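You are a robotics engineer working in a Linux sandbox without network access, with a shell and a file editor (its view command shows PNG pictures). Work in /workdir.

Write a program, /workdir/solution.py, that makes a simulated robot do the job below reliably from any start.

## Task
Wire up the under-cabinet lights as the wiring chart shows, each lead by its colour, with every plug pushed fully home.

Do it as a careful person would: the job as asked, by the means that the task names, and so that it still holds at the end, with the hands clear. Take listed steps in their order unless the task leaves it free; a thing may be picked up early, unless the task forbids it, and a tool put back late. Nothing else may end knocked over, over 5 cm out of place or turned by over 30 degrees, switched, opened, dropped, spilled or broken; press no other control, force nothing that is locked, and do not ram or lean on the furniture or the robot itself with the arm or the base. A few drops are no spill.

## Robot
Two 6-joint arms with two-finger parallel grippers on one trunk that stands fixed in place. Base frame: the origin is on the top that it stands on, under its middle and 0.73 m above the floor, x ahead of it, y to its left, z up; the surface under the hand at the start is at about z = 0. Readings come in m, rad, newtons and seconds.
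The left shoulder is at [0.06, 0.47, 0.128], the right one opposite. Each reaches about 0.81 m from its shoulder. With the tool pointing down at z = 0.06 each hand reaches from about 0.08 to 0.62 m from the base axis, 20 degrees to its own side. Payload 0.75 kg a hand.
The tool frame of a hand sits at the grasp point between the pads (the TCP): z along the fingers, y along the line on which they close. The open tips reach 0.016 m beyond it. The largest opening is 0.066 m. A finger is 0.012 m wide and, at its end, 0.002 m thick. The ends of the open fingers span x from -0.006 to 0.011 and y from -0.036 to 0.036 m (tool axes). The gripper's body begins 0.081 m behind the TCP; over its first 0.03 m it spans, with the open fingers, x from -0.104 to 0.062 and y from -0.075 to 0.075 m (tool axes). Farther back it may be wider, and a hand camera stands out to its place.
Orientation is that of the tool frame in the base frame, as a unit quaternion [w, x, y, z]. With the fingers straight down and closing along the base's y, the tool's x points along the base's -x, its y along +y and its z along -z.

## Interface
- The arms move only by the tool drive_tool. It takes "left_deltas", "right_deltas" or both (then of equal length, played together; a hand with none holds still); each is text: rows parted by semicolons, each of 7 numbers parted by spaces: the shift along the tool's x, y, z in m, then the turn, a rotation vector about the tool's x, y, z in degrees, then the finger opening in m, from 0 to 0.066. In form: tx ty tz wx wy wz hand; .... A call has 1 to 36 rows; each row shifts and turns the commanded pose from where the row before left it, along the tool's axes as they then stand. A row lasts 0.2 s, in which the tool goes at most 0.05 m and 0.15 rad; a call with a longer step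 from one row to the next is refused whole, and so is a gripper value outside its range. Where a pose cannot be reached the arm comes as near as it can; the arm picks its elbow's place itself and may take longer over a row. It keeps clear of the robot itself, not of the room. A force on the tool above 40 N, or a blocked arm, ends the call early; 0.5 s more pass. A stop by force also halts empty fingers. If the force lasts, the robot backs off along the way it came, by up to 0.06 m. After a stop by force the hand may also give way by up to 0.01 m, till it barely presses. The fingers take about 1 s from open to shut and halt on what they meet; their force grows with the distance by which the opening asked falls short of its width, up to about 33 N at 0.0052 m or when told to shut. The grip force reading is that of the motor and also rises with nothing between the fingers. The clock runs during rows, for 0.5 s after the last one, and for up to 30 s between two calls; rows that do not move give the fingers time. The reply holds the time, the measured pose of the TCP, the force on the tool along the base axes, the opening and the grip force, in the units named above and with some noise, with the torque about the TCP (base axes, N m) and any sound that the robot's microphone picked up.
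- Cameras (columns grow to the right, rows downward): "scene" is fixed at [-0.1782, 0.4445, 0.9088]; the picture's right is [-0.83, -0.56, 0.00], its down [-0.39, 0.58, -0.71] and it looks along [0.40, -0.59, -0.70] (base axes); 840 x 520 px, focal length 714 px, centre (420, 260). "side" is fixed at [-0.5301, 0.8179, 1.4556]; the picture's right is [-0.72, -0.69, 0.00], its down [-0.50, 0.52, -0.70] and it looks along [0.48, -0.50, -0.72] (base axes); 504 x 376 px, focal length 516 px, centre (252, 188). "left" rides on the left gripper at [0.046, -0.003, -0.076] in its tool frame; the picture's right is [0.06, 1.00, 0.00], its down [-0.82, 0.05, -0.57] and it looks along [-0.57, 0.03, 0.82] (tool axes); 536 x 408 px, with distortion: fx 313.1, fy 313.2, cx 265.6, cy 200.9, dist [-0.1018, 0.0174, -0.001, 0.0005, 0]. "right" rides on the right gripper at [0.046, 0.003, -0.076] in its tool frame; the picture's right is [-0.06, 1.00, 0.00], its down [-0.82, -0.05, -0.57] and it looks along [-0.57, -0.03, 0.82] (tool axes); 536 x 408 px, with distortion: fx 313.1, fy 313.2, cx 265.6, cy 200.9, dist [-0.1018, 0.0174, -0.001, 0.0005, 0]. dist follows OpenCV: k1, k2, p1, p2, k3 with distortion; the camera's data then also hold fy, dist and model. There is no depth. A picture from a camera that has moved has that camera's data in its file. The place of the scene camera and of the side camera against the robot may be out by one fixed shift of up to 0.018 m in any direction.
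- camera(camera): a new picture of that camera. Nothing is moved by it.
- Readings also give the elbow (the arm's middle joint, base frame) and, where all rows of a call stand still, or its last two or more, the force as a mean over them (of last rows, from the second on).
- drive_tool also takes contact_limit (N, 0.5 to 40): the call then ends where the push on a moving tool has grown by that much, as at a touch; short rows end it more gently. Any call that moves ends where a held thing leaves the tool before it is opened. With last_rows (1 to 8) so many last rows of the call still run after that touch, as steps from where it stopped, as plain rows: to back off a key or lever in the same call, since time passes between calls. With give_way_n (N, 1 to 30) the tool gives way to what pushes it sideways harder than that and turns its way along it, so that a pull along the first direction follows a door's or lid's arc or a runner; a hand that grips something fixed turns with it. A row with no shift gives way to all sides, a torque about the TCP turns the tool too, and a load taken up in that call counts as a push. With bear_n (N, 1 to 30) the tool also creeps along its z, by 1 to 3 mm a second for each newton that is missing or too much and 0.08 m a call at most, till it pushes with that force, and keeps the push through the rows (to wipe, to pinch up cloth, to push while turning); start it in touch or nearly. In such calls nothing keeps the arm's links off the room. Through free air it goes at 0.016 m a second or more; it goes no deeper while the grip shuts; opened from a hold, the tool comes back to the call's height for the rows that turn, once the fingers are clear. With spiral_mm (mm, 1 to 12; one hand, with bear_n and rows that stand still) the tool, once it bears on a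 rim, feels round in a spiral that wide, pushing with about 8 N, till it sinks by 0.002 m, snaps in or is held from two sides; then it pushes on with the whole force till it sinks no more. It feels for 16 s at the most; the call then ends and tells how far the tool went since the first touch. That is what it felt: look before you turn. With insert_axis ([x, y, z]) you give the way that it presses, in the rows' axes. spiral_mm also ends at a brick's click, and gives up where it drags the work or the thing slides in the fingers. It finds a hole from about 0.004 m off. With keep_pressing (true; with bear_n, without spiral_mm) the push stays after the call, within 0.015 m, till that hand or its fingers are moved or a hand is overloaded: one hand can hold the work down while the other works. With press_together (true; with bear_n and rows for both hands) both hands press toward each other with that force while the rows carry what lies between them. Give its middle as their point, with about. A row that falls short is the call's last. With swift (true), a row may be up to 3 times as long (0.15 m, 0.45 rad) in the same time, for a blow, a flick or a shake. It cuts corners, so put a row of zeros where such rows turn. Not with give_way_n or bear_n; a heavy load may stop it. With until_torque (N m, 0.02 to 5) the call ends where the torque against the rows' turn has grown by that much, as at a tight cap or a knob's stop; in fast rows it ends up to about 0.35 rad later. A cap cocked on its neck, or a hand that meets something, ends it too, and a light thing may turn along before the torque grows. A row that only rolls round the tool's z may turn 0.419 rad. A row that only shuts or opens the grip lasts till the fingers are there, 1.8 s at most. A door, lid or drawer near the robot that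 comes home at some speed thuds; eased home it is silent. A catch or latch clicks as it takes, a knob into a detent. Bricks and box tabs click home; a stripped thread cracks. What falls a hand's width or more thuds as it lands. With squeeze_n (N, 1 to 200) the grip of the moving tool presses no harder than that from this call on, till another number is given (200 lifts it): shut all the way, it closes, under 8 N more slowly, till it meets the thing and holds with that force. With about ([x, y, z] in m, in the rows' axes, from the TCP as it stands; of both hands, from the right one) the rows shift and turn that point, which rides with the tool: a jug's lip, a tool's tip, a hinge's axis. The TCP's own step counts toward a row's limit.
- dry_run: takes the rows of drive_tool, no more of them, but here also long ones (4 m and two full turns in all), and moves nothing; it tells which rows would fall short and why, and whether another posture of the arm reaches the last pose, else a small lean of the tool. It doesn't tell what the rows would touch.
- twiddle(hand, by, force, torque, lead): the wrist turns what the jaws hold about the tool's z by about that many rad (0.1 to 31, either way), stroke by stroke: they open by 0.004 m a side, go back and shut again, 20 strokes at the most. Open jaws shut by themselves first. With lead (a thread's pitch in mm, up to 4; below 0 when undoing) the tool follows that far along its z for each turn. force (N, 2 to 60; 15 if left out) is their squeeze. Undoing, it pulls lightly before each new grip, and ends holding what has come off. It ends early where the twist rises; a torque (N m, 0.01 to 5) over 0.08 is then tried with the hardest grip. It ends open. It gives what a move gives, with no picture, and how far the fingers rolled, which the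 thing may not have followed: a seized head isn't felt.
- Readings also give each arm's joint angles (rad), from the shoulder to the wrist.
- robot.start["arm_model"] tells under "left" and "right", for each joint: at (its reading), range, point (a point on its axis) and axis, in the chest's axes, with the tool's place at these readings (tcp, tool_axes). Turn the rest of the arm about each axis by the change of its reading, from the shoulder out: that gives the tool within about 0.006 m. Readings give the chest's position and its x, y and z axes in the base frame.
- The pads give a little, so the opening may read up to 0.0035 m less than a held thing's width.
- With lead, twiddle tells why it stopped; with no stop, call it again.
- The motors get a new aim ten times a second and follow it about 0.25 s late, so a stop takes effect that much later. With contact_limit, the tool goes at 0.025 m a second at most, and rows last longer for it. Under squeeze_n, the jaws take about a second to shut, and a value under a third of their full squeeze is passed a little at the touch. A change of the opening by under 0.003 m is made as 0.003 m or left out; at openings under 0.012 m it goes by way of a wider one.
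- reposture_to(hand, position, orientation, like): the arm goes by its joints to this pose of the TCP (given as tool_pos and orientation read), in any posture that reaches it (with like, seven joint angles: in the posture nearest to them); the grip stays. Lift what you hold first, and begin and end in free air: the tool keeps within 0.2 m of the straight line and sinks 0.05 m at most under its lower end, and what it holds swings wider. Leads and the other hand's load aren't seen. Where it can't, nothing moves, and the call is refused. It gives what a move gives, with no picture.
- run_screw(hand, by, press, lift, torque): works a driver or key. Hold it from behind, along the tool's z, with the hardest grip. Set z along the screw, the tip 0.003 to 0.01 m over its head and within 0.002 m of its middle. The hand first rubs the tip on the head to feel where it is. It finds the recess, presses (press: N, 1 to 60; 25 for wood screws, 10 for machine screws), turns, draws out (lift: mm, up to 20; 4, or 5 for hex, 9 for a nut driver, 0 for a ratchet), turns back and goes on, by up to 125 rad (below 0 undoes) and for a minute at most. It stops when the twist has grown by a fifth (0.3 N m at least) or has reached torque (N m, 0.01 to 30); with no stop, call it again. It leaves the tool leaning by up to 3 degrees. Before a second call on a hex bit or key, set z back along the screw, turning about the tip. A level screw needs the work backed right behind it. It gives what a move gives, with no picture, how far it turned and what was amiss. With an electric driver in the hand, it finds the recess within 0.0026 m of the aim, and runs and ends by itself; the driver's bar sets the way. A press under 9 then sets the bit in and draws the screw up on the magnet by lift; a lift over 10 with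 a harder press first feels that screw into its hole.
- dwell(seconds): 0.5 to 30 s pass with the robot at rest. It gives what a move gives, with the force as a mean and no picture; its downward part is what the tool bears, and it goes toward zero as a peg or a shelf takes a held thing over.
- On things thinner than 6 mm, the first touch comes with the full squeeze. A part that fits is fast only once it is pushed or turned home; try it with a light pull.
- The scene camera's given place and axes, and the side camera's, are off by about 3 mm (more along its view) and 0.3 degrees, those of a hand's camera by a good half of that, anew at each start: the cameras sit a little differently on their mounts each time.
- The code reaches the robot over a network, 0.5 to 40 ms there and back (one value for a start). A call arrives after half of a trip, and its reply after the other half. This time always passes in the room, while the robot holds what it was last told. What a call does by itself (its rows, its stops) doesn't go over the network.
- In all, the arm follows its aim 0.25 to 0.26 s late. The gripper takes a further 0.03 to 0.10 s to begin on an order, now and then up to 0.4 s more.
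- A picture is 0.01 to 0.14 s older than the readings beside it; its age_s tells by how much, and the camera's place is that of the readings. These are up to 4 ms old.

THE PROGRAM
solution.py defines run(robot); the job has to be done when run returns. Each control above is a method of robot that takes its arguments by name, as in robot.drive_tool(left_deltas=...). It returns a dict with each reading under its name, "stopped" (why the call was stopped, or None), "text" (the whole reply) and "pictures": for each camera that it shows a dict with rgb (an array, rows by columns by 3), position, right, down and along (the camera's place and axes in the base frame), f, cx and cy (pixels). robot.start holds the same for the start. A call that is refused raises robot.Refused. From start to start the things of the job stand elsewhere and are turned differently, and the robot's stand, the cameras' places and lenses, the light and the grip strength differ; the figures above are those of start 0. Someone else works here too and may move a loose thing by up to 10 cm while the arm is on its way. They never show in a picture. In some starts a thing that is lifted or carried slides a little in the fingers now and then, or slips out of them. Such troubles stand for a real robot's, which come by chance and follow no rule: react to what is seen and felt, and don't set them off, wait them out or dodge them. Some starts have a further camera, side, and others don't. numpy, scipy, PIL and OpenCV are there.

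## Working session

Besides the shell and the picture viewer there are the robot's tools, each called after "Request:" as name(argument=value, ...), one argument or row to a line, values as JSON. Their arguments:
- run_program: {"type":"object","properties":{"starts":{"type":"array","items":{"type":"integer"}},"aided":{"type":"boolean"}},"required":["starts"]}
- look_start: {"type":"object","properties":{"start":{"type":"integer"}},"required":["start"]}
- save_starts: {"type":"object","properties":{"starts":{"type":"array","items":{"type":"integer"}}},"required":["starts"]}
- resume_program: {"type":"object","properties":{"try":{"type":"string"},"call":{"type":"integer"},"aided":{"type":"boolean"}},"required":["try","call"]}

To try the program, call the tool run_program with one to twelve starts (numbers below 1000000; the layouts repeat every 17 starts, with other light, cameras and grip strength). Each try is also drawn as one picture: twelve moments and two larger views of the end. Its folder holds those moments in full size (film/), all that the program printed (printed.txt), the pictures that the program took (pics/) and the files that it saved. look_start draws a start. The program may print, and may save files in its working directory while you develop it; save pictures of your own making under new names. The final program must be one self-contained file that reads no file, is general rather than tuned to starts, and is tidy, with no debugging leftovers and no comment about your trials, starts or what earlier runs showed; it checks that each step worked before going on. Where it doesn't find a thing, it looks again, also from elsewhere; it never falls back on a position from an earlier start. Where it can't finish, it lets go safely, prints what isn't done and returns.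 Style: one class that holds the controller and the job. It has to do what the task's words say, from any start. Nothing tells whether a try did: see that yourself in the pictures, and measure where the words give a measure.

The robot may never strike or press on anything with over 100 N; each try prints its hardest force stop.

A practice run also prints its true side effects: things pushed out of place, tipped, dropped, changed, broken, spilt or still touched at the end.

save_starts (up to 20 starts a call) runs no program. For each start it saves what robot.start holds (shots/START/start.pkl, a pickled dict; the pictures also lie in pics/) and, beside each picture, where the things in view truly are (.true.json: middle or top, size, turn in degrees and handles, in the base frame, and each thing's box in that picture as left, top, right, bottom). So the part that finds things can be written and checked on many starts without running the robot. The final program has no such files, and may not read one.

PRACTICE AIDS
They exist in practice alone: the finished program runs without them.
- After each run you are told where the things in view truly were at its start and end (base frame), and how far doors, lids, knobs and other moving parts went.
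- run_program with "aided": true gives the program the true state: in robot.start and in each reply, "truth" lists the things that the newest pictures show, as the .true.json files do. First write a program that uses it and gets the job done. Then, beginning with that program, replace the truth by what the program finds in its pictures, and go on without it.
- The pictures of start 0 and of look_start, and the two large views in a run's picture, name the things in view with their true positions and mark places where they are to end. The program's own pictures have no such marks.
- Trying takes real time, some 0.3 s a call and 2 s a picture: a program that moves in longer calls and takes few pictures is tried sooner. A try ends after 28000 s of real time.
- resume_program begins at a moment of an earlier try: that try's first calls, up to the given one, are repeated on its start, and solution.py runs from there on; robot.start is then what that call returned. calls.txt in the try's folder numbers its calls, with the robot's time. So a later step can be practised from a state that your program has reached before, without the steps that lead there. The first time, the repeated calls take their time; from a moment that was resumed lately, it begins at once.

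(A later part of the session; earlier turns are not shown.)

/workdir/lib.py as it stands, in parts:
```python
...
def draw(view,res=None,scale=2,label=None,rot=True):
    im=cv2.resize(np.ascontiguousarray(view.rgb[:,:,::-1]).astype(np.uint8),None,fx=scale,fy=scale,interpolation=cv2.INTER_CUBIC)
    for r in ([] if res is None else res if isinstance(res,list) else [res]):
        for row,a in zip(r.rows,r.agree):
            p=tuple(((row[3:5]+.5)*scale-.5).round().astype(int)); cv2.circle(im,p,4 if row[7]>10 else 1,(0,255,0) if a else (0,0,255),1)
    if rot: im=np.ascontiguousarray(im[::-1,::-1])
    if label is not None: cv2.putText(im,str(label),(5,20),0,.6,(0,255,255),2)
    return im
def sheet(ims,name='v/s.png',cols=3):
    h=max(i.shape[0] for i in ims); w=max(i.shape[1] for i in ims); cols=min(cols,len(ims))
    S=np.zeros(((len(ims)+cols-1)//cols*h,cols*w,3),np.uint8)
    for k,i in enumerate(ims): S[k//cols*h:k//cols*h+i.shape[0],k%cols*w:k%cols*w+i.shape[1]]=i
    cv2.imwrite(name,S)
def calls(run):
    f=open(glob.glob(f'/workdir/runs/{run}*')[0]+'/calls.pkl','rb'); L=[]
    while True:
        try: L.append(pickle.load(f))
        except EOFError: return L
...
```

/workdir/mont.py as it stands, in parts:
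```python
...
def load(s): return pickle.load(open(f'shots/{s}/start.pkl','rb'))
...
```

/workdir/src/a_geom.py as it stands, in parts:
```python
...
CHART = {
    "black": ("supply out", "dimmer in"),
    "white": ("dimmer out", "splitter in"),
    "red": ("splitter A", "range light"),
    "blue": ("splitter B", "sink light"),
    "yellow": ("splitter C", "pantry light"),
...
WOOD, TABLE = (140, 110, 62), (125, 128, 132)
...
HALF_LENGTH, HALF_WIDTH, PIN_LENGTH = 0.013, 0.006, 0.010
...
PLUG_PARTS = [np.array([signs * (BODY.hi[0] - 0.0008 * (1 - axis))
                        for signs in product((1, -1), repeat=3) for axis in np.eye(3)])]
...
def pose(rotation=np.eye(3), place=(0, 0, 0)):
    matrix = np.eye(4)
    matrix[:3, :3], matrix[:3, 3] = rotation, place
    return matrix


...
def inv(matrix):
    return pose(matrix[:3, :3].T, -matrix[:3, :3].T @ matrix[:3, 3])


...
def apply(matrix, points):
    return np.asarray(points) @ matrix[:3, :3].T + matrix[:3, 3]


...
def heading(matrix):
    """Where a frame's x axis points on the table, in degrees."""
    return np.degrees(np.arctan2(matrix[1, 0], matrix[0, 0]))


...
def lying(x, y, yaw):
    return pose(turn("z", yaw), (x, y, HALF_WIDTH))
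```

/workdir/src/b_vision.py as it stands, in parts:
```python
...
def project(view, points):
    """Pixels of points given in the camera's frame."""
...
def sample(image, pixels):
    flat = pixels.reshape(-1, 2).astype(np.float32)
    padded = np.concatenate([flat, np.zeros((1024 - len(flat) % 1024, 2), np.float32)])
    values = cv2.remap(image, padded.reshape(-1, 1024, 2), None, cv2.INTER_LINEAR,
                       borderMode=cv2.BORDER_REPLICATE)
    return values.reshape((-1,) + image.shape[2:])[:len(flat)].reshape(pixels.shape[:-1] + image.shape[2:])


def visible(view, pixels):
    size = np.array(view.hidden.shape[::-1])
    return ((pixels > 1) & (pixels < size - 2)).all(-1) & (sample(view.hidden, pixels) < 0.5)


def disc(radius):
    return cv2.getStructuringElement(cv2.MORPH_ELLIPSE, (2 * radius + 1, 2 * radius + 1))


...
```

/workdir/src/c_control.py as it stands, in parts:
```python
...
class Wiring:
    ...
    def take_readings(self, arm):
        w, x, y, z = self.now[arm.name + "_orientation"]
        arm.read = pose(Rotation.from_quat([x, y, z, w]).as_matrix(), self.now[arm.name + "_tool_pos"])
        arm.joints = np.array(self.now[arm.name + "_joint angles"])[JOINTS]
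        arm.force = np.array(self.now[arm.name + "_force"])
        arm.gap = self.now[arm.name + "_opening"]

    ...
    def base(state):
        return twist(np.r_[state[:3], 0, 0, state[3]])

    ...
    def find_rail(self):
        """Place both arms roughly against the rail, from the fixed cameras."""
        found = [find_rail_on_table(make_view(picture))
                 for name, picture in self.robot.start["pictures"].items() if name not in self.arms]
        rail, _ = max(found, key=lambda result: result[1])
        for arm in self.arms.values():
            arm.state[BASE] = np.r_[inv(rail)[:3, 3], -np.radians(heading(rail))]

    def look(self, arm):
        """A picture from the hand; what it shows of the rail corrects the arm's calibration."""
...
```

Request:
run_program(
  starts=[1,2,3,5,7,10,13,15],
  aided=true,
)

```text
start 1: the program ran to its end; ended at 24 s after 24 calls; force stops 0; side effects: none; picture: runs/005_start1/film.png
truly, at the start (base frame, m): black lead middle [0.25, -0.155, 0.003]; black plug middle [0.298, -0.09, 0.006], turned -55.0 degrees; black plug middle [0.328, -0.133, 0.006], turned -55.0 degrees; white lead middle [0.301, 0.067, 0.003]; white plug middle [0.381, 0.06, 0.006], turned -114.0 degrees; white plug middle [0.36, 0.012, 0.006], turned -114.0 degrees; red lead middle [0.285, -0.456, 0.002]; red plug middle [0.389, -0.412, 0.006], turned -80.0 degrees; red plug middle [0.398, -0.463, 0.006], turned -80.0 degrees; blue lead middle [0.309, -0.111, 0.005]; blue plug middle [0.418, -0.083, 0.006], turned -93.0 degrees; blue plug middle [0.415, -0.135, 0.006], turned -93.0 degrees; yellow lead middle [0.215, -0.306, 0.002]; yellow plug middle [0.326, -0.325, 0.006], turned -113.0 degrees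; yellow plug middle [0.305, -0.373, 0.006], turned -113.0 degrees; hot water header middle [0.409, 0.527, 0.026], turned -90.0 degrees
truly, at the end (base frame, m): black lead middle [0.25, -0.155, 0.003]; black plug middle [0.298, -0.09, 0.006], turned -55.0 degrees; black plug middle [0.328, -0.133, 0.006], turned -55.0 degrees; white lead middle [0.301, 0.067, 0.003]; white plug middle [0.381, 0.06, 0.006], turned -114.0 degrees; white plug middle [0.36, 0.012, 0.006], turned -114.0 degrees; red lead middle [0.285, -0.456, 0.002]; red plug middle [0.389, -0.412, 0.006], turned -80.0 degrees; red plug middle [0.398, -0.463, 0.006], turned -80.0 degrees; blue lead middle [0.309, -0.111, 0.005]; blue plug middle [0.418, -0.083, 0.006], turned -93.0 degrees; blue plug middle [0.415, -0.135, 0.006], turned -93.0 degrees; yellow lead middle [0.215, -0.306, 0.002]; yellow plug middle [0.326, -0.325, 0.006], turned -113.0 degrees; yellow plug middle [0.305, -0.373, 0.006], turned -113.0 degrees; blue tube middle [0.36, 0.212, 0.051], turned -90.0 degrees

start 2: the program ran to its end; ended at 25 s after 24 calls; force stops 0; side effects: none; picture: runs/005_start2/film.png
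truly, at the start (base frame, m): black lead middle [0.307, -0.127, 0.003]; black plug middle [0.381, -0.095, 0.006], turned -85.0 degrees; black plug middle [0.385, -0.147, 0.006], turned -85.0 degrees; white lead middle [0.19, 0.023, 0.003]; white plug middle [0.271, 0.032, 0.006], turned -102.0 degrees; white plug middle [0.26, -0.019, 0.006], turned -102.0 degrees; red lead middle [0.271, -0.542, 0.002]; red plug middle [0.367, -0.482, 0.006], turned -72.0 degrees; red plug middle [0.384, -0.531, 0.006], turned -72.0 degrees; blue lead middle [0.257, -0.19, 0.002]; blue plug middle [0.365, -0.221, 0.006], turned -120.0 degrees; blue plug middle [0.339, -0.266, 0.006], turned -120.0 degrees; yellow lead middle [0.317, -0.249, 0.003]; yellow plug middle [0.43, -0.25, 0.006], turned -104.0 degrees; yellow plug middle [0.417, -0.3, 0.006], turned -104.0 degrees; hot water header middle [0.409, 0.527, 0.026], turned -90.0 degrees
truly, at the end (base frame, m): black lead middle [0.307, -0.127, 0.003]; black plug middle [0.381, -0.095, 0.006], turned -85.0 degrees; black plug middle [0.385, -0.147, 0.006], turned -85.0 degrees; white lead middle [0.19, 0.023, 0.003]; white plug middle [0.271, 0.032, 0.006], turned -102.0 degrees; white plug middle [0.26, -0.019, 0.006], turned -102.0 degrees; red lead middle [0.271, -0.542, 0.002]; red plug middle [0.367, -0.482, 0.006], turned -72.0 degrees; red plug middle [0.384, -0.531, 0.006], turned -72.0 degrees; blue lead middle [0.257, -0.19, 0.002]; blue plug middle [0.365, -0.221, 0.006], turned -120.0 degrees; blue plug middle [0.339, -0.266, 0.006], turned -120.0 degrees; yellow lead middle [0.317, -0.249, 0.003]; yellow plug middle [0.43, -0.25, 0.006], turned -104.0 degrees; yellow plug middle [0.417, -0.3, 0.006], turned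 -104.0 degrees; blue tube middle [0.24, 0.212, 0.051], turned -90.0 degrees

start 3: the program ran to its end; ended at 24 s after 24 calls; force stops 0; side effects: none; picture: runs/005_start3/film.png
truly, at the start (base frame, m): black lead middle [0.325, 0.018, 0.003]; black plug middle [0.401, 0.045, 0.006], turned -89.0 degrees; black plug middle [0.402, -0.007, 0.006], turned -89.0 degrees; white lead middle [0.347, 0.132, 0.003]; white plug middle [0.427, 0.145, 0.006], turned -99.0 degrees; white plug middle [0.418, 0.094, 0.006], turned -99.0 degrees; red lead middle [0.294, -0.458, 0.002]; red plug middle [0.405, -0.438, 0.006], turned -93.0 degrees; red plug middle [0.403, -0.49, 0.006], turned -93.0 degrees; blue lead middle [0.279, -0.25, 0.002]; blue plug middle [0.355, -0.167, 0.006], turned -56.0 degrees; blue plug middle [0.384, -0.21, 0.006], turned -56.0 degrees; yellow lead middle [0.287, -0.351, 0.002]; yellow plug middle [0.371, -0.276, 0.006], turned -62.0 degrees; yellow plug middle [0.396, -0.321, 0.006], turned -62.0 degrees; copper hammer arrester middle [0.465, 0.349, 0.05], turned -90.0 degrees
truly, at the end (base frame, m): black lead middle [0.325, 0.018, 0.003]; black plug middle [0.401, 0.045, 0.006], turned -89.0 degrees; black plug middle [0.402, -0.007, 0.006], turned -89.0 degrees; white lead middle [0.347, 0.132, 0.003]; white plug middle [0.427, 0.145, 0.006], turned -99.0 degrees; white plug middle [0.418, 0.094, 0.006], turned -99.0 degrees; red lead middle [0.294, -0.458, 0.002]; red plug middle [0.405, -0.438, 0.006], turned -93.0 degrees; red plug middle [0.403, -0.49, 0.006], turned -93.0 degrees; blue lead middle [0.279, -0.25, 0.002]; blue plug middle [0.355, -0.167, 0.006], turned -56.0 degrees; blue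 plug middle [0.384, -0.21, 0.006], turned -56.0 degrees; yellow lead middle [0.287, -0.351, 0.002]; yellow plug middle [0.371, -0.276, 0.006], turned -62.0 degrees; yellow plug middle [0.396, -0.321, 0.006], turned -62.0 degrees; blue tube middle [0.36, 0.262, 0.051], turned -90.0 degrees

start 5: the program ran to its end; ended at 24 s after 24 calls; force stops 0; side effects: none; picture: runs/005_start5/film.png
truly, at the start (base frame, m): black lead middle [0.274, -0.059, 0.003]; black plug middle [0.349, -0.088, 0.006], turned -130.0 degrees; black plug middle [0.316, -0.128, 0.006], turned -130.0 degrees; white lead middle [0.303, 0.092, 0.003]; white plug middle [0.381, 0.115, 0.006], turned -92.0 degrees; white plug middle [0.379, 0.063, 0.006], turned -92.0 degrees; red lead middle [0.278, -0.453, 0.002]; red plug middle [0.386, -0.42, 0.006], turned -86.0 degrees; red plug middle [0.389, -0.472, 0.006], turned -86.0 degrees; blue lead middle [0.269, -0.163, 0.002]; blue plug middle [0.379, -0.186, 0.006], turned -115.0 degrees; blue plug middle [0.357, -0.233, 0.006], turned -115.0 degrees; yellow lead middle [0.301, -0.321, 0.002]; yellow plug middle [0.406, -0.279, 0.006], turned -81.0 degrees; yellow plug middle [0.413, -0.33, 0.006], turned -81.0 degrees; hot water header middle [0.409, 0.527, 0.026], turned -90.0 degrees
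truly, at the end (base frame, m): black lead middle [0.274, -0.059, 0.003]; black plug middle [0.349, -0.088, 0.006], turned -130.0 degrees; black plug middle [0.316, -0.128, 0.006], turned -130.0 degrees; white lead middle [0.303, 0.092, 0.003]; white plug middle [0.381, 0.115, 0.006], turned -92.0 degrees; white plug middle [0.379, 0.063, 0.006], turned -92.0 degrees; red lead middle [0.278, -0.453, 0.002]; red plug middle [0.386, -0.42, 0.006], turned -86.0 degrees; red plug middle [0.389, -0.472, 0.006], turned -86.0 degrees; blue lead middle [0.269, -0.163, 0.002]; blue plug middle [0.379, -0.186, 0.006], turned -115.0 degrees; blue plug middle [0.357, -0.233, 0.006], turned -115.0 degrees; yellow lead middle [0.301, -0.321, 0.002]; yellow plug middle [0.406, -0.279, 0.006], turned -81.0 degrees; yellow plug middle [0.413, -0.33, 0.006], turned -81.0 degrees; blue tube middle [0.36, 0.212, 0.051], turned -90.0 degrees

start 7: the program ran to its end; ended at 26 s after 24 calls; force stops 0; side effects: none; picture: runs/005_start7/film.png
truly, at the start (base frame, m): black lead middle [0.244, -0.17, 0.003]; black plug middle [0.324, -0.155, 0.006], turned -98.0 degrees; black plug middle [0.316, -0.207, 0.006], turned -98.0 degrees; white lead middle [0.315, -0.066, 0.003]; white plug middle [0.387, -0.029, 0.006], turned -82.0 degrees; white plug middle [0.394, -0.081, 0.006], turned -82.0 degrees; red lead middle [0.296, -0.478, 0.002]; red plug middle [0.391, -0.417, 0.006], turned -71.0 degrees; red plug middle [0.408, -0.467, 0.006], turned -71.0 degrees; blue lead middle [0.318, -0.183, 0.004]; blue plug middle [0.416, -0.137, 0.006], turned -74.0 degrees; blue plug middle [0.43, -0.187, 0.006], turned -74.0 degrees; yellow lead middle [0.301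, -0.321, 0.002]; yellow plug middle [0.413, -0.315, 0.006], turned -100.0 degrees; yellow plug middle [0.404, -0.366, 0.006], turned -100.0 degrees; hot water header middle [0.409, 0.527, 0.026], turned -90.0 degrees
truly, at the end (base frame, m): black lead middle [0.244, -0.17, 0.003]; black plug middle [0.324, -0.155, 0.006], turned -98.0 degrees; black plug middle [0.316, -0.207, 0.006], turned -98.0 degrees; white lead middle [0.315, -0.066, 0.003]; white plug middle [0.387, -0.029, 0.006], turned -82.0 degrees; white plug middle [0.394, -0.081, 0.006], turned -82.0 degrees; red lead middle [0.296, -0.478, 0.002]; red plug middle [0.391, -0.417, 0.006], turned -71.0 degrees; red plug middle [0.408, -0.467, 0.006], turned -71.0 degrees; blue lead middle [0.318, -0.183, 0.004]; blue plug middle [0.416, -0.137, 0.006], turned -74.0 degrees; blue plug middle [0.43, -0.187, 0.006], turned -74.0 degrees; yellow lead middle [0.301, -0.321, 0.002]; yellow plug middle [0.413, -0.315, 0.006], turned -100.0 degrees; yellow plug middle [0.404, -0.366, 0.006], turned -100.0 degrees; hot water header middle [0.409, 0.527, 0.026], turned -90.0 degrees

start 10: the program ran to its end; ended at 24 s after 24 calls; force stops 0; side effects: none; picture: runs/005_start10/film.png
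truly, at the start (base frame, m): black lead middle [0.24, -0.087, 0.003]; black plug middle [0.319, -0.105, 0.006], turned -122.0 degrees; black plug middle [0.292, -0.149, 0.006], turned -122.0 degrees; white lead middle [0.259, 0.029, 0.003]; white plug middle [0.34, 0.025, 0.006], turned -111.0 degrees; white plug middle [0.321, -0.024, 0.006], turned -111.0 degrees; red lead middle [0.297, -0.57, 0.002]; red plug middle [0.377, -0.491, 0.006], turned -59.0 degrees; red plug middle [0.404, -0.535, 0.006], turned -59.0 degrees; blue lead middle [0.328, -0.156, 0.002]; blue plug middle [0.402, -0.065, 0.006], turned -78.0 degrees; blue plug middle [0.413, -0.116, 0.006], turned -78.0 degrees; yellow lead middle [0.189, -0.324, 0.002]; yellow plug middle [0.297, -0.294, 0.006], turned -88.0 degrees; yellow plug middle [0.299, -0.346, 0.006], turned -88.0 degrees; hot water header middle [0.409, 0.527, 0.026], turned -90.0 degrees
truly, at the end (base frame, m): black lead middle [0.24, -0.087, 0.003]; black plug middle [0.319, -0.105, 0.006], turned -122.0 degrees; black plug middle [0.292, -0.149, 0.006], turned -122.0 degrees; white lead middle [0.259, 0.029, 0.003]; white plug middle [0.34, 0.025, 0.006], turned -111.0 degrees; white plug middle [0.321, -0.024, 0.006], turned -111.0 degrees; red lead middle [0.297, -0.57, 0.002]; red plug middle [0.377, -0.491, 0.006], turned -59.0 degrees; red plug middle [0.404, -0.535, 0.006], turned -59.0 degrees; blue lead middle [0.328, -0.156, 0.002]; blue plug middle [0.402, -0.065, 0.006], turned -78.0 degrees; blue plug middle [0.413, -0.116, 0.006], turned -78.0 degrees; yellow lead middle [0.189, -0.324, 0.002]; yellow plug middle [0.297, -0.294, 0.006], turned -88.0 degrees; yellow plug middle [0.299, -0.346, 0.006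], turned -88.0 degrees; blue tube middle [0.3, 0.212, 0.051], turned -90.0 degrees

start 13: the program ran to its end; ended at 24 s after 24 calls; force stops 0; side effects: none; picture: runs/005_start13/film.png
truly, at the start (base frame, m): black lead middle [0.238, -0.135, 0.003]; black plug middle [0.316, -0.115, 0.006], turned -94.0 degrees; black plug middle [0.313, -0.167, 0.006], turned -94.0 degrees; white lead middle [0.326, 0.041, 0.003]; white plug middle [0.389, 0.092, 0.006], turned -70.0 degrees; white plug middle [0.407, 0.043, 0.006], turned -70.0 degrees; red lead middle [0.327, -0.572, 0.002]; red plug middle [0.41, -0.496, 0.006], turned -60.0 degrees; red plug middle [0.436, -0.541, 0.006], turned -60.0 degrees; blue lead middle [0.312, -0.207, 0.002]; blue plug middle [0.421, -0.173, 0.006], turned -88.0 degrees; blue plug middle [0.422, -0.225, 0.006], turned -88.0 degrees; yellow lead middle [0.32, -0.323, 0.002]; yellow plug middle [0.431, -0.344, 0.006], turned -114.0 degrees; yellow plug middle [0.41, -0.391, 0.006], turned -114.0 degrees; hot water header middle [0.409, 0.527, 0.026], turned -90.0 degrees
truly, at the end (base frame, m): black lead middle [0.238, -0.135, 0.003]; black plug middle [0.316, -0.115, 0.006], turned -94.0 degrees; black plug middle [0.313, -0.167, 0.006], turned -94.0 degrees; white lead middle [0.326, 0.041, 0.003]; white plug middle [0.389, 0.092, 0.006], turned -70.0 degrees; white plug middle [0.407, 0.043, 0.006], turned -70.0 degrees; red lead middle [0.327, -0.572, 0.002]; red plug middle [0.41, -0.496, 0.006], turned -60.0 degrees; red plug middle [0.436, -0.541, 0.006], turned -60.0 degrees; blue lead middle [0.312, -0.207, 0.002]; blue plug middle [0.421, -0.173, 0.006], turned -88.0 degrees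; blue plug middle [0.422, -0.225, 0.006], turned -88.0 degrees; yellow lead middle [0.32, -0.323, 0.002]; yellow plug middle [0.431, -0.344, 0.006], turned -114.0 degrees; yellow plug middle [0.41, -0.391, 0.006], turned -114.0 degrees; blue tube middle [0.36, 0.212, 0.051], turned -90.0 degrees

start 15: the program ran to its end; ended at 26 s after 24 calls; force stops 0; side effects: none; picture: runs/005_start15/film.png
truly, at the start (base frame, m): black lead middle [0.319, -0.082, 0.003]; black plug middle [0.399, -0.08, 0.006], turned -108.0 degrees; black plug middle [0.384, -0.13, 0.006], turned -107.0 degrees; white lead middle [0.214, -0.01, 0.003]; white plug middle [0.281, 0.035, 0.006], turned -75.0 degrees; white plug middle [0.294, -0.015, 0.006], turned -75.0 degrees; red lead middle [0.321, -0.416, 0.003]; red plug middle [0.429, -0.441, 0.006], turned -119.0 degrees; red plug middle [0.408, -0.491, 0.006], turned -115.0 degrees; blue lead middle [0.325, -0.135, 0.003]; blue plug middle [0.428, -0.179, 0.006], turned -127.0 degrees; blue plug middle [0.397, -0.221, 0.006], turned -127.0 degrees; yellow lead middle [0.268, -0.399, 0.005]; yellow plug middle [0.353, -0.323, 0.006], turned -60.0 degrees; yellow plug middle [0.376, -0.373, 0.006], turned -63.0 degrees; hot water header middle [0.409, 0.527, 0.026], turned -90.0 degrees
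truly, at the end (base frame, m): black lead middle [0.319, -0.082, 0.003]; black plug middle [0.399, -0.08, 0.006], turned -108.0 degrees; black plug middle [0.384, -0.13, 0.006], turned -107.0 degrees; white lead middle [0.214, -0.01, 0.003]; white plug middle [0.281, 0.035, 0.006], turned -75.0 degrees; white plug middle [0.294, -0.015, 0.006], turned -75.0 degrees; red lead middle [0.321, -0.416, 0.003]; red plug middle [0.429, -0.441, 0.006], turned -119.0 degrees; red plug middle [0.408, -0.491, 0.006], turned -115.0 degrees; blue lead middle [0.325, -0.135, 0.003]; blue plug middle [0.428, -0.179, 0.006], turned -127.0 degrees; blue plug middle [0.397, -0.221, 0.006], turned -127.0 degrees; yellow lead middle [0.268, -0.399, 0.005]; yellow plug middle [0.353, -0.323, 0.006], turned -60.0 degrees; yellow plug middle [0.376, -0.373, 0.006], turned -63.0 degrees; hot water header middle [0.409, 0.527, 0.026], turned -90.0 degrees
```

```bash
cd /workdir && cat runs/005_start*/log.txt | grep look | awk '{print $(NF-8),$(NF-6),$(NF-4),$(NF-2)}' | sort | uniq | awk '{printf "%s;", $0}' | cut -c1-700; cat >> lib.py <<'EOF'
def replay_views(run):
    """views with poses, by running the program's look() on the logged calls"""
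    L=calls(run); rb=Record(start=L[0][2]); w=Wiring(rb); w.find_rail(); V={}
    for i,e in enumerate(L):
        if 'right_tool_pos' in e[2]:
            w.now=e[2]
            for a in w.arms.values(): w.take_readings(a)
        if e[0]=='camera' and e[1]['camera'] in w.arms:
            rb.camera=lambda camera:e[2]; V[i]=w.look(w.arms[e[1]['camera']])
    return L,w,V
EOF
cat > t5.py <<'EOF'
from lib import *
D={}
for r in sorted(glob.glob('runs/005_*')):
    L,w,V=replay_views(os.path.basename(r)+'/'); D[r]=(L[0][2]['truth'],w.base(w.arms['right'].state),V)
pickle.dump(D,open('views005.pkl','wb'))
ims=[]
for r in list(D)[:4]:
    for i in (8,10,12,16,20): ims.append(draw(D[r][2][i],None,.75,r[-2:]+' '+str(i)))
sheet(ims,cols=5)
EOF
sed -i "s#f'/workdir/runs/{run}\*'#f'/workdir/runs/{run}'+('' if run.endswith('/') else '*')#" lib.py; python3 t5.py
```

```text
True 0.42 68 0.7;True 0.68 134 0.4;True 0.71 139 0.4;True 0.71 182 0.4;True 0.72 150 0.5;True 0.73 137 0.4;True 0.74 134 0.4;True 0.74 141 0.3;True 0.74 156 0.4;True 0.75 134 0.6;True 0.75 137 1.9;True 0.76 139 0.7;True 0.76 145 0.5;True 0.76 237 0.5;True 0.76 271 0.7;True 0.77 236 0.6;True 0.77 240 2.2;True 0.78 139 1.0;True 0.78 153 0.6;True 0.78 303 0.7;True 0.80 173 0.5;True 0.80 227 1.1;True 0.80 241 0.4;True 0.80 284 0.2;True 0.81 137 1.6;True 0.81 142 0.3;True 0.81 212 0.5;True 0.81 243 0.1;True 0.82 243 0.3;True 0.82 292 0.4;True 0.82 295 0.4;True 0.83 141 0.6;True 0.83 149 0.5;True 0.83 150 0.3;True 0.83 152 0.2;True 0.83 254 0.3;True 0.83 370 0.8;True 0.84 144 0.9;True 0.84 155 0.4
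```

View /workdir/v/s.png

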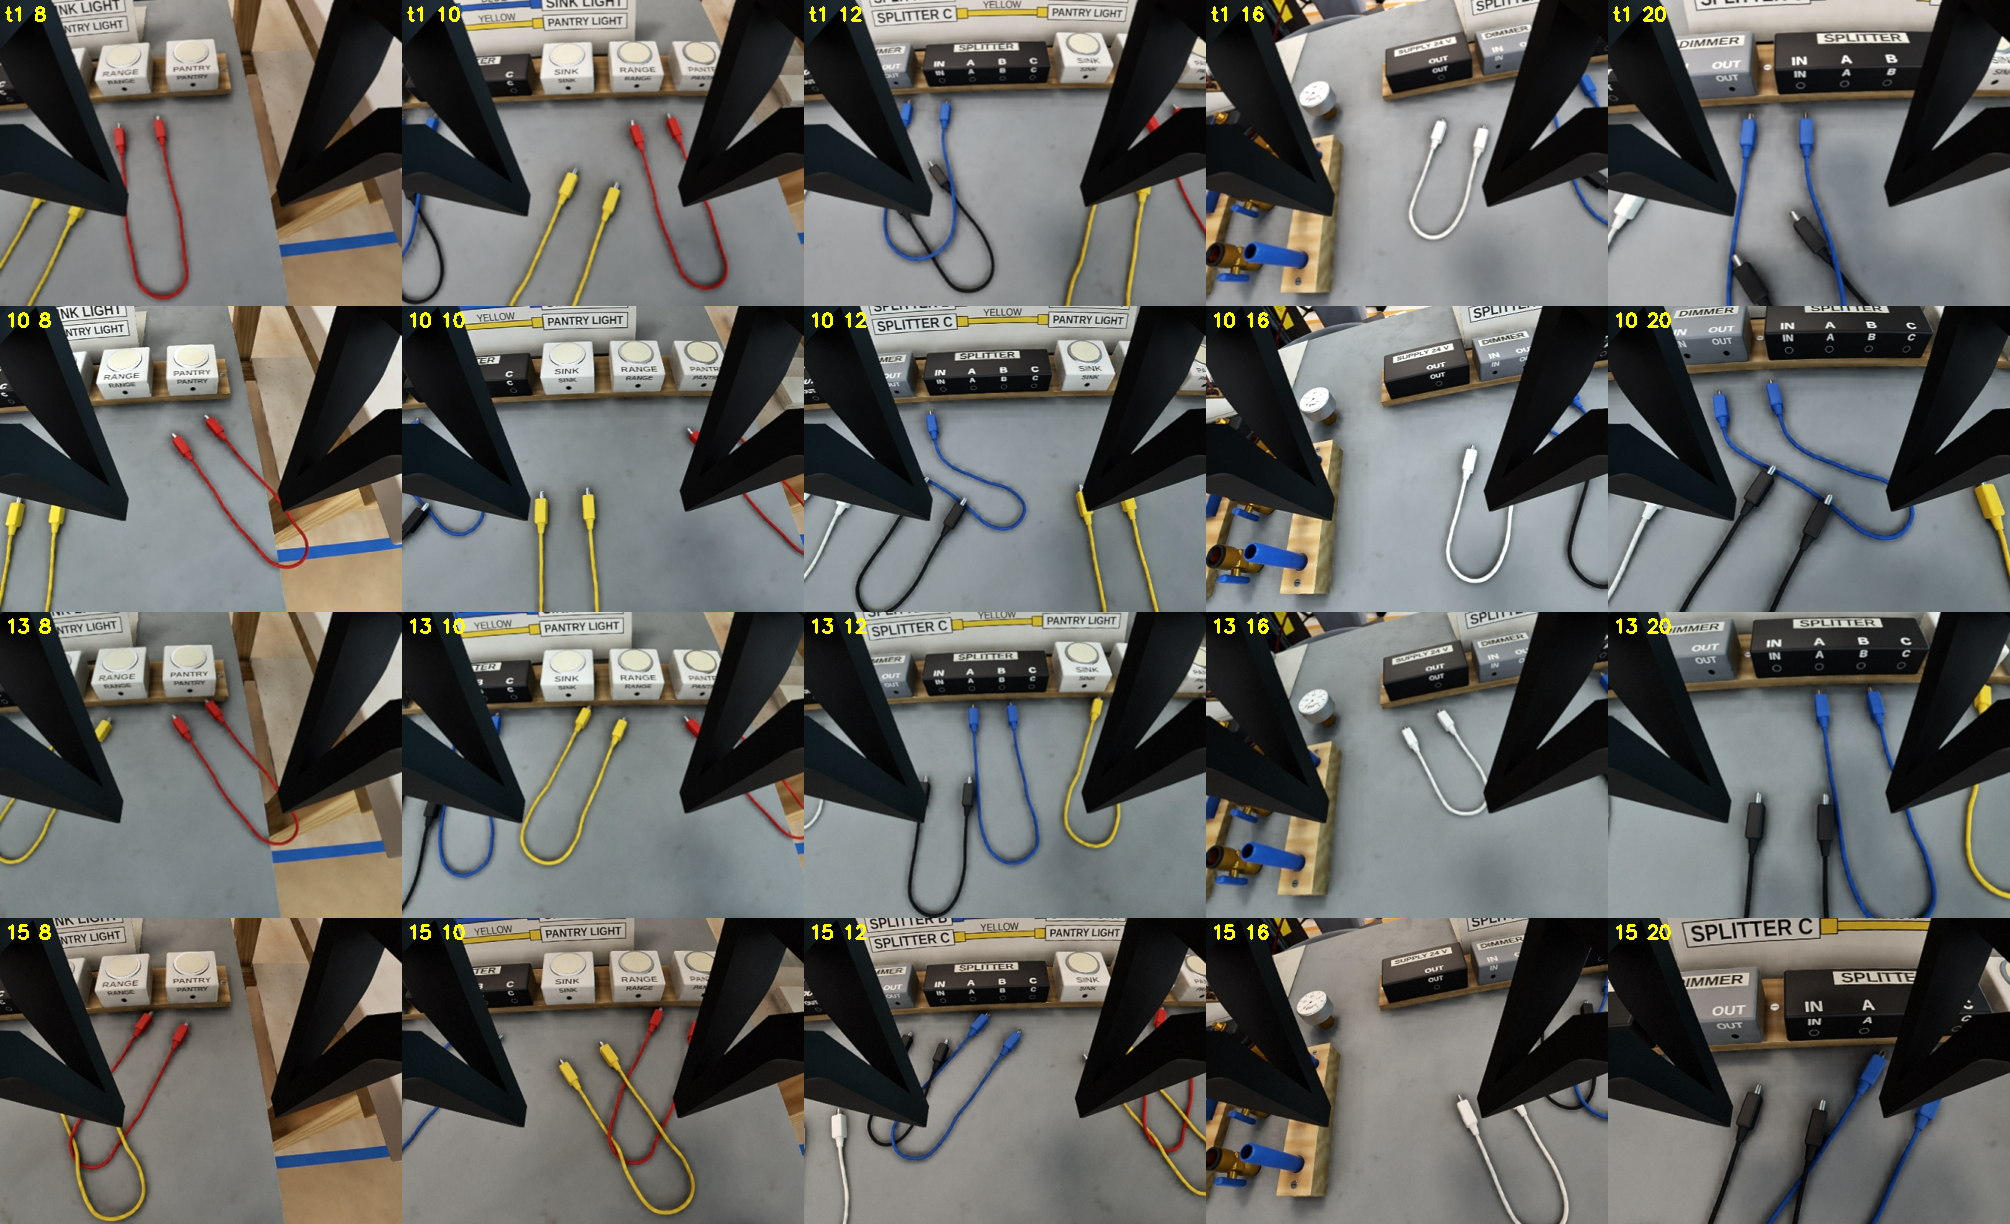

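```bash
cd /workdir && cat > src/b_wtable.py <<'EOF'


# ---------------------------------------------------------------- the table seen from above

CELL = 0.001
CORNER = np.array([-0.36, -0.42])
GRID = np.stack(np.meshgrid(CORNER[0] + CELL * np.arange(360), CORNER[1] + CELL * np.arange(860),
                            [HALF_WIDTH], indexing="ij"), -1)[:, :, 0]


def cells(points):
    """Table points as (column, row) of the map."""
    return ((np.asarray(points)[..., :2] - CORNER) / CELL)[..., ::-1]


def table_map(view):
    """For each cell of the table: is it in view, which lead lies there, is it bare."""
    local = apply(inv(view.pose), GRID)
    pixels = project(view, local)
    eye = view.pose[:3, 3]
    shown = (visible(view, pixels) & (np.abs(local[..., :2]).max(-1) < 1.1 * local[..., 2])
             & (np.linalg.norm(GRID - eye, axis=-1) < 2.2 * eye[2]))
    rgb = sample(view.rgb, pixels)
    usual = np.median(rgb[shown], axis=0) if shown.any() else np.array(TABLE, np.float32)
    ratio = rgb / usual
    plain = (shown & (np.ptp(ratio, axis=-1) < 0.12) & (np.abs(np.log(ratio.mean(-1) + 0.01)) < 0.3))[..., None]
    weighted = cv2.blur(np.dstack([ratio * plain, plain]).astype(np.float32), (51, 51))
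    ratio /= (weighted[..., :3] + 0.02) / (weighted[..., 3:] + 0.02)
    red, green, blue = np.moveaxis(ratio, -1, 0)
    most, least = ratio.max(-1), ratio.min(-1)
    leads = {"red": ((red - np.maximum(green, blue)) / (most + 0.3) - 0.12) / 0.2,
             "blue": ((blue - np.maximum(red, green - 0.1)) / (most + 0.3) - 0.1) / 0.16,
             "yellow": ((np.minimum(red, green) - blue) / (most + 0.3) - 0.12) / 0.2,
             "white": (least - 1.1) / 0.2,
             "black": np.minimum((0.68 - most) / 0.25, (0.22 - most + least) / 0.1)}
    leads = {colour: (np.clip(share, 0, 1) * shown).astype(np.float32) for colour, share in leads.items()}
    bare = shown & (sum(leads.values()) < 0.4) & (most - least < 0.2)
    return Record(shown=shown, leads=leads, bare=bare, eye=eye)


def plug_shadow(plug, eye, origin, size, parts=3):
    """A plug's shape on the map, in a square of cells, as seen from the eye."""
    shape = np.zeros((size, size), np.uint8)
    for part in PLUG_PARTS[:parts]:
        points = apply(plug, part)
        flat = eye + (points - eye) * (eye[2] - HALF_WIDTH) / (eye[2] - points[:, 2:])
        outline = cv2.convexHull((cells(flat) - origin).astype(np.float32))
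        cv2.fillConvexPoly(shape, (8 * outline).round().astype(np.int32), 1, shift=3)
    return shape


def find_plugs(table, colour):
    """Loose plugs of a colour on the map, as records of pose and score."""
    share, found, half, slack = table.leads[colour], [], 42, 7
    smooth = cv2.GaussianBlur(share, (0, 0), 4)
    padded = [np.pad(layer, half + slack).astype(np.float32) for layer in (share, table.shown, table.bare)]
    for _ in range(8):
        row, column = np.unravel_index(smooth.argmax(), smooth.shape)
        if smooth[row, column] < 0.5:
            break
        cv2.circle(smooth, (int(column), int(row)), 14, 0, -1)
        patch, shown, bare = (layer[row:row + 2 * (half + slack) + 1, column:column + 2 * (half + slack) + 1]
                              for layer in padded)
        tries = []
        for yaw in range(-180, 180, 6):
            shape = plug_shadow(lying(*GRID[row, column, :2], yaw), table.eye, (column - half, row - half), 2 * half + 1)
            ring = cv2.dilate(shape, disc(4)) - cv2.dilate(shape, disc(1))
            inside, outside = (cv2.matchTemplate(patch, part.astype(np.float32) / part.sum(), cv2.TM_CCORR)
                               for part in (shape, ring))
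            _, score, _, at = cv2.minMaxLoc(inside - 1.2 * outside)
            tries.append((score, yaw, at, ring))
        score, yaw, (right, down), ring = max(tries, key=lambda entry: entry[0])
        shown, bare = (layer[down:down + len(ring), right:right + len(ring)][ring > 0].mean() for layer in (shown, bare))
        place = GRID[row, column, :2] + CELL * np.array([down - slack, right - slack])
        found.append(Record(colour=colour, pose=lying(*place, yaw), score=score, shown=shown, bare=bare,
                            other=max(t[0] for t in tries if abs((t[1] - yaw + 180) % 360 - 180) > 60)))
    return found
EOF
cat > t6.py <<'EOF'
from lib import *
D=pickle.load(open('views005.pkl','rb')); S=[]; ims=[]
for r,(tr,B,V) in D.items():
    best={}
    for i,v in V.items():
        if i<8: continue
        t0=time.time(); tb=table_map(v); t1=time.time()
        for c in CHART:
            for f in find_plugs(tb,c):
                T=[(np.linalg.norm(apply(B,t['centre'])[:2]-f.pose[:2,3]),k,t) for k,t in enumerate(tr) if t['name']==c+' plug']; d,k,t=min(T,key=lambda x:x[0])
                dy=(heading(f.pose)-t['yaw']-90+180)%360-180
                ok=d<.02 and abs(dy)<20
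                S.append((ok,f.score,f.other,f.shown,f.bare,d*1e3,dy,c,r[-2:],i))
                if ok and i<=16: best[k]=max(best.get(k,0),f.score)
        if i==12:
            im=sum(tb.leads[c][...,None]*np.array(b) for c,b in zip(CHART,[(120,0,120),(255,255,255),(0,0,255),(255,0,0),(0,255,255)]))+tb.bare[...,None]*60
            ims.append(np.clip(im,0,255).astype(np.uint8)[::-1,::-1][:,130:650])
    print(r,len(best),np.round(sorted(best.values()),2),'%.2f %.2f'%(t1-t0,time.time()-t1))
for s in sorted([s for s in S if s[0]],key=lambda s:s[1])[:14]: print('ok',np.round(s[1:7],2),s[7:])
for s in sorted([s for s in S if not s[0]],key=lambda s:-s[1])[:25]: print('BAD',np.round(s[1:7],2),s[7:])
sheet(ims,cols=4)
EOF
python3 t6.py
```

```text
Traceback (most recent call last):
  File "/workdir/t6.py", line 9, in <module>
    for f in find_plugs(tb,c):
             ~~~~~~~~~~^^^^^^
  File "/workdir/src/b_wtable.py", line 68, in find_plugs
    inside, outside = (cv2.matchTemplate(patch, part.astype(np.float32) / part.sum(), cv2.TM_CCORR)
    ^^^^^^^^^^^^^^^
  File "/workdir/src/b_wtable.py", line 68, in <genexpr>
    inside, outside = (cv2.matchTemplate(patch, part.astype(np.float32) / part.sum(), cv2.TM_CCORR)
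                       ~~~~~~~~~~~~~~~~~^^^^^^^^^^^^^^^^^^^^^^^^^^^^^^^^^^^^^^^^^^^^^^^^^^^^^^^^^^^
cv2.error: OpenCV(4.12.0) /io/opencv/modules/imgproc/src/templmatch.cpp:1168: error: (-215:Assertion failed) (depth == CV_8U || depth == CV_32F) && type == _templ.type() && _img.dims() <= 2 in function 'matchTemplate'
```

View /workdir/v/s.png

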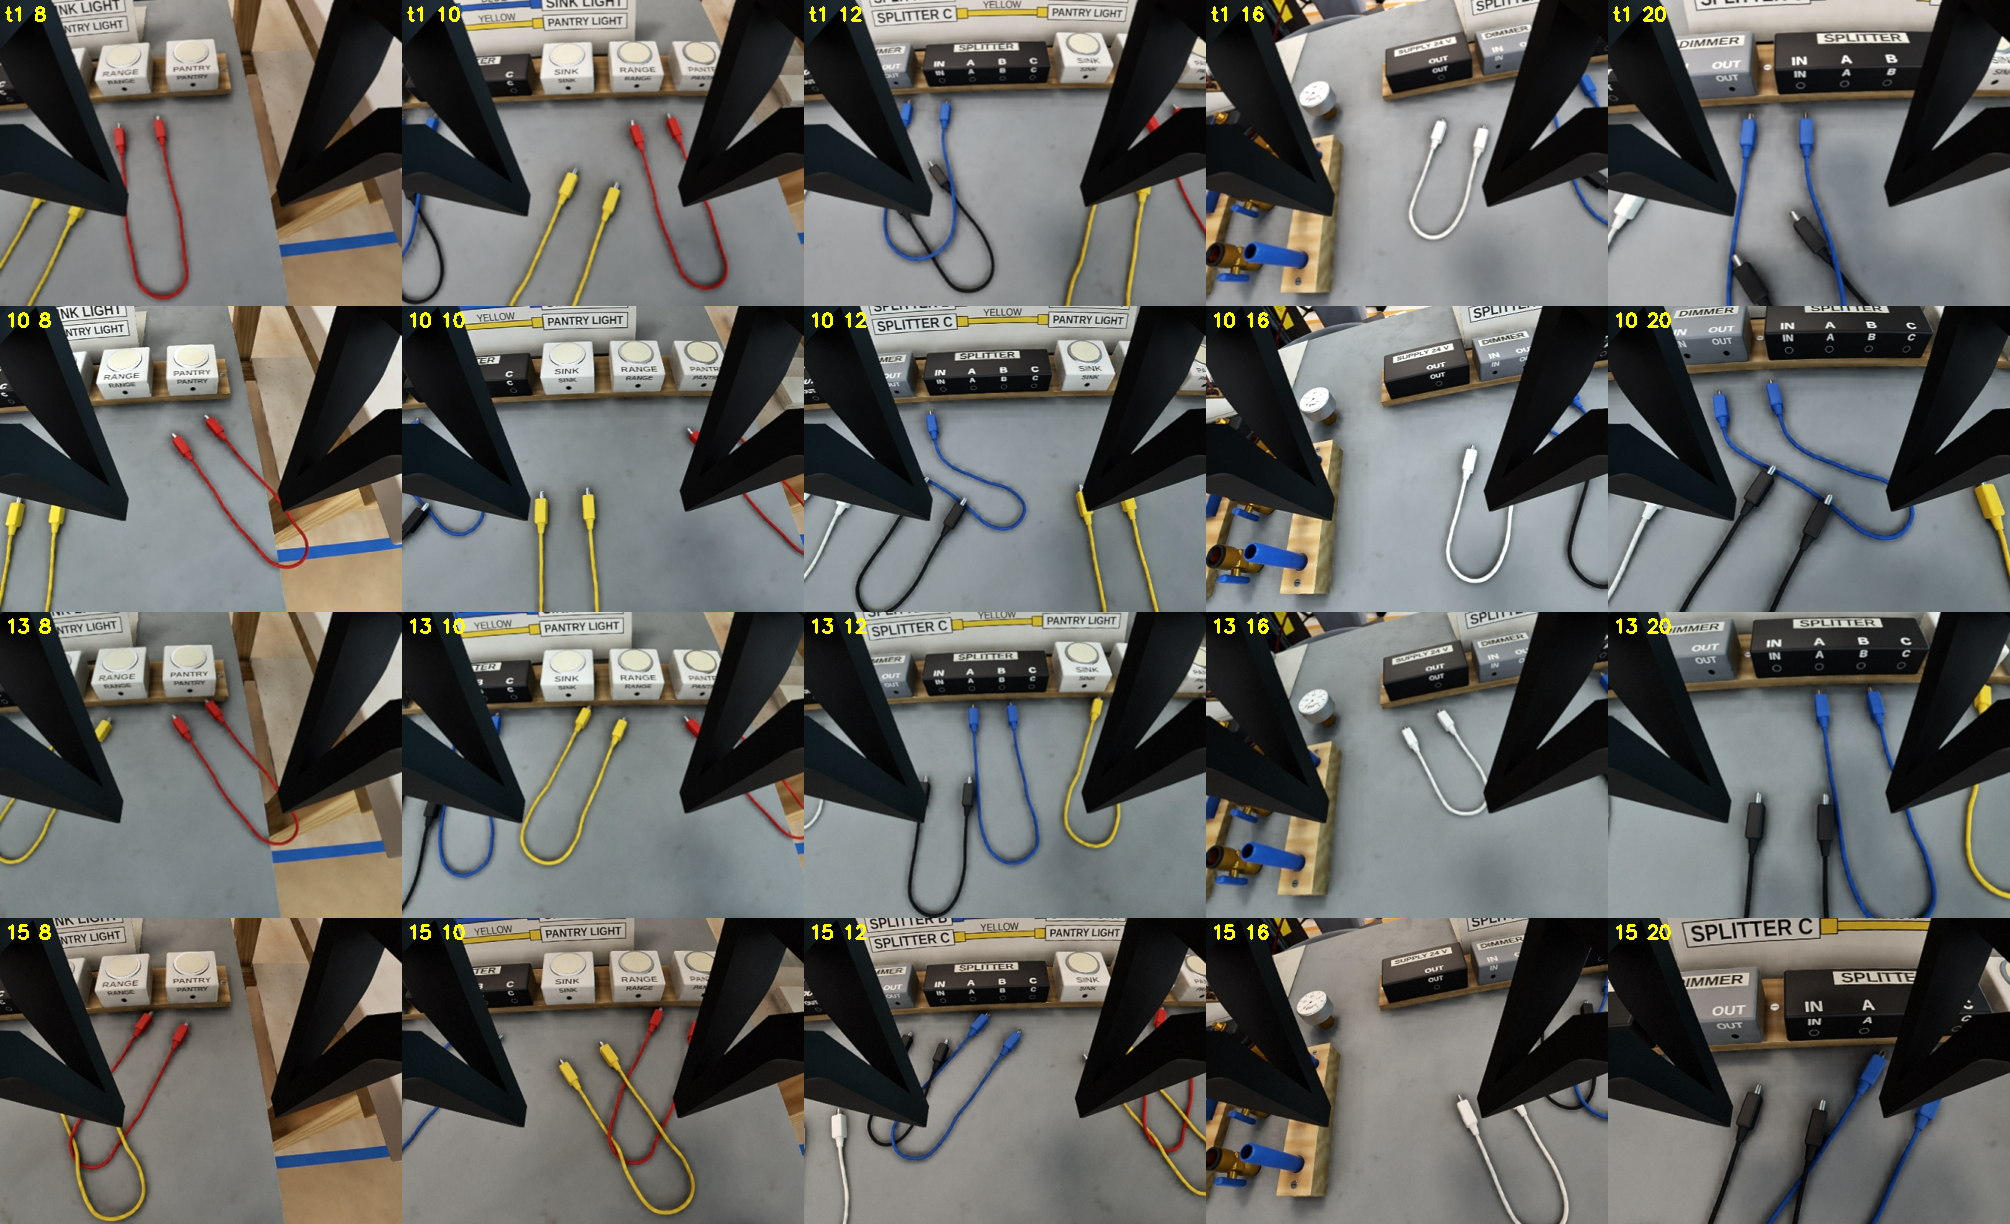

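```bash
cd /workdir && sed -i 's#part.astype(np.float32) / part.sum()#np.float32(part / part.sum())#' src/b_wtable.py && python3 t6.py
```

```text
runs/005_start1 10 [0.59 0.76 0.8  0.8  0.86 0.89 0.9  0.92 0.92 0.92] 0.12 1.23
runs/005_start10 10 [0.78 0.79 0.79 0.81 0.89 0.9  0.9  0.91 0.93 0.93] 0.14 1.38
runs/005_start13 10 [0.79 0.82 0.83 0.84 0.85 0.86 0.9  0.91 0.92 0.94] 0.13 1.04
runs/005_start15 10 [0.79 0.81 0.81 0.86 0.87 0.89 0.9  0.92 0.92 0.92] 0.14 1.18
runs/005_start2 10 [0.81 0.81 0.87 0.88 0.89 0.91 0.92 0.92 0.92 0.94] 0.13 1.04
runs/005_start3 9 [0.73 0.78 0.87 0.87 0.87 0.88 0.89 0.9  0.92] 0.14 1.26
runs/005_start5 10 [0.68 0.75 0.81 0.83 0.86 0.89 0.9  0.91 0.92 0.92] 0.13 1.20
runs/005_start7 10 [0.75 0.75 0.8  0.8  0.88 0.89 0.89 0.9  0.92 0.92] 0.12 1.24
ok [ 0.29  0.29  0.66  0.46 13.18 -2.  ] ('white', '13', 22)
ok [ 0.3   0.3   0.86  0.67 10.7  -3.  ] ('white', 't3', 24)
ok [ 0.35  0.24  1.    0.79 18.97  9.  ] ('white', '10', 12)
ok [ 0.35  0.26  1.    0.76 14.22  3.  ] ('white', 't3', 18)
ok [0.35 0.28 0.76 0.62 4.32 2.  ] ('blue', 't7', 24)
ok [ 0.4   0.3   1.    0.77 11.29  9.  ] ('white', 't3', 20)
ok [0.41 0.37 0.74 0.24 7.71 8.  ] ('yellow', 't2', 12)
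ok [ 0.43  0.39  0.86  0.4  15.21 19.  ] ('blue', '15', 12)
ok [  0.43   0.34   1.     0.33   4.64 -17.  ] ('black', 't1', 18)
ok [ 0.43  0.39  0.75  0.17  9.85 -6.  ] ('red', '13', 8)
ok [ 0.44  0.37  1.    0.63 18.81  3.  ] ('yellow', '15', 10)
ok [ 0.45  0.45  0.8   0.41 13.68  2.  ] ('black', '10', 24)
ok [ 0.46  0.42  0.65  0.18 18.73 12.  ] ('yellow', '13', 12)
ok [ 0.46  0.38  1.    0.78 10.36  3.  ] ('white', 't3', 20)
BAD [ 0.73  0.63  0.93  0.81 20.03  1.  ] ('black', 't1', 18)
BAD [   0.71    0.71    1.      0.74    9.42 -178.  ] ('blue', 't7', 20)
BAD [   0.7     0.7     1.      0.92    8.7  -180.  ] ('blue', '10', 14)
BAD [   0.7     0.67    1.      0.9    10.41 -180.  ] ('blue', '10', 18)
BAD [ 0.69  0.64  1.    0.87 21.8   3.  ] ('blue', 't1', 20)
BAD [   0.69    0.68    1.      0.78   10.21 -177.  ] ('red', 't3', 8)
BAD [ 0.68  0.64  1.    0.85 20.69  3.  ] ('blue', 't1', 18)
BAD [   0.68    0.66    0.87    0.09  494.19 -100.  ] ('blue', 't7', 8)
BAD [   0.67    0.65    0.87    0.09  409.76 -118.  ] ('blue', 't3', 8)
BAD [  0.67   0.64   0.35   0.18  94.44 122.  ] ('black', 't7', 14)
BAD [   0.67    0.63    1.      0.35  386.37 -124.  ] ('blue', 't3', 8)
BAD [  0.67   0.6    0.37   0.   408.26 122.  ] ('black', 't7', 10)
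BAD [   0.67    0.64    0.38    0.24  254.41 -109.  ] ('black', 't3', 8)
BAD [   0.67    0.67    0.36    0.24  253.45 -109.  ] ('black', 't3', 8)
BAD [  0.67   0.66   0.36   0.24 311.92 148.  ] ('black', 't5', 12)
BAD [ 0.67  0.66  0.44  0.2  66.51 77.  ] ('black', 't3', 12)
BAD [  0.67   0.64   0.71   0.03 487.75  74.  ] ('blue', 't7', 8)
BAD [  0.67   0.61   0.37   0.2  153.   148.  ] ('black', 't5', 14)
BAD [  0.67   0.64   0.42   0.21 119.07 118.  ] ('black', 't5', 12)
BAD [   0.67    0.63    0.65    0.43   13.89 -159.  ] ('blue', 't1', 12)
BAD [   0.66    0.64    0.35    0.24  318.99 -106.  ] ('black', 't7', 14)
BAD [  0.66   0.65   0.35   0.18  95.43 122.  ] ('black', 't7', 14)
BAD [   0.66    0.64    0.94    0.65   10.17 -171.  ] ('white', 't3', 16)
BAD [   0.66    0.64    0.95    0.88   15.33 -180.  ] ('white', 't2', 16)
BAD [   0.66    0.65    1.      0.37  384.51 -124.  ] ('blue', 't3', 8)
```

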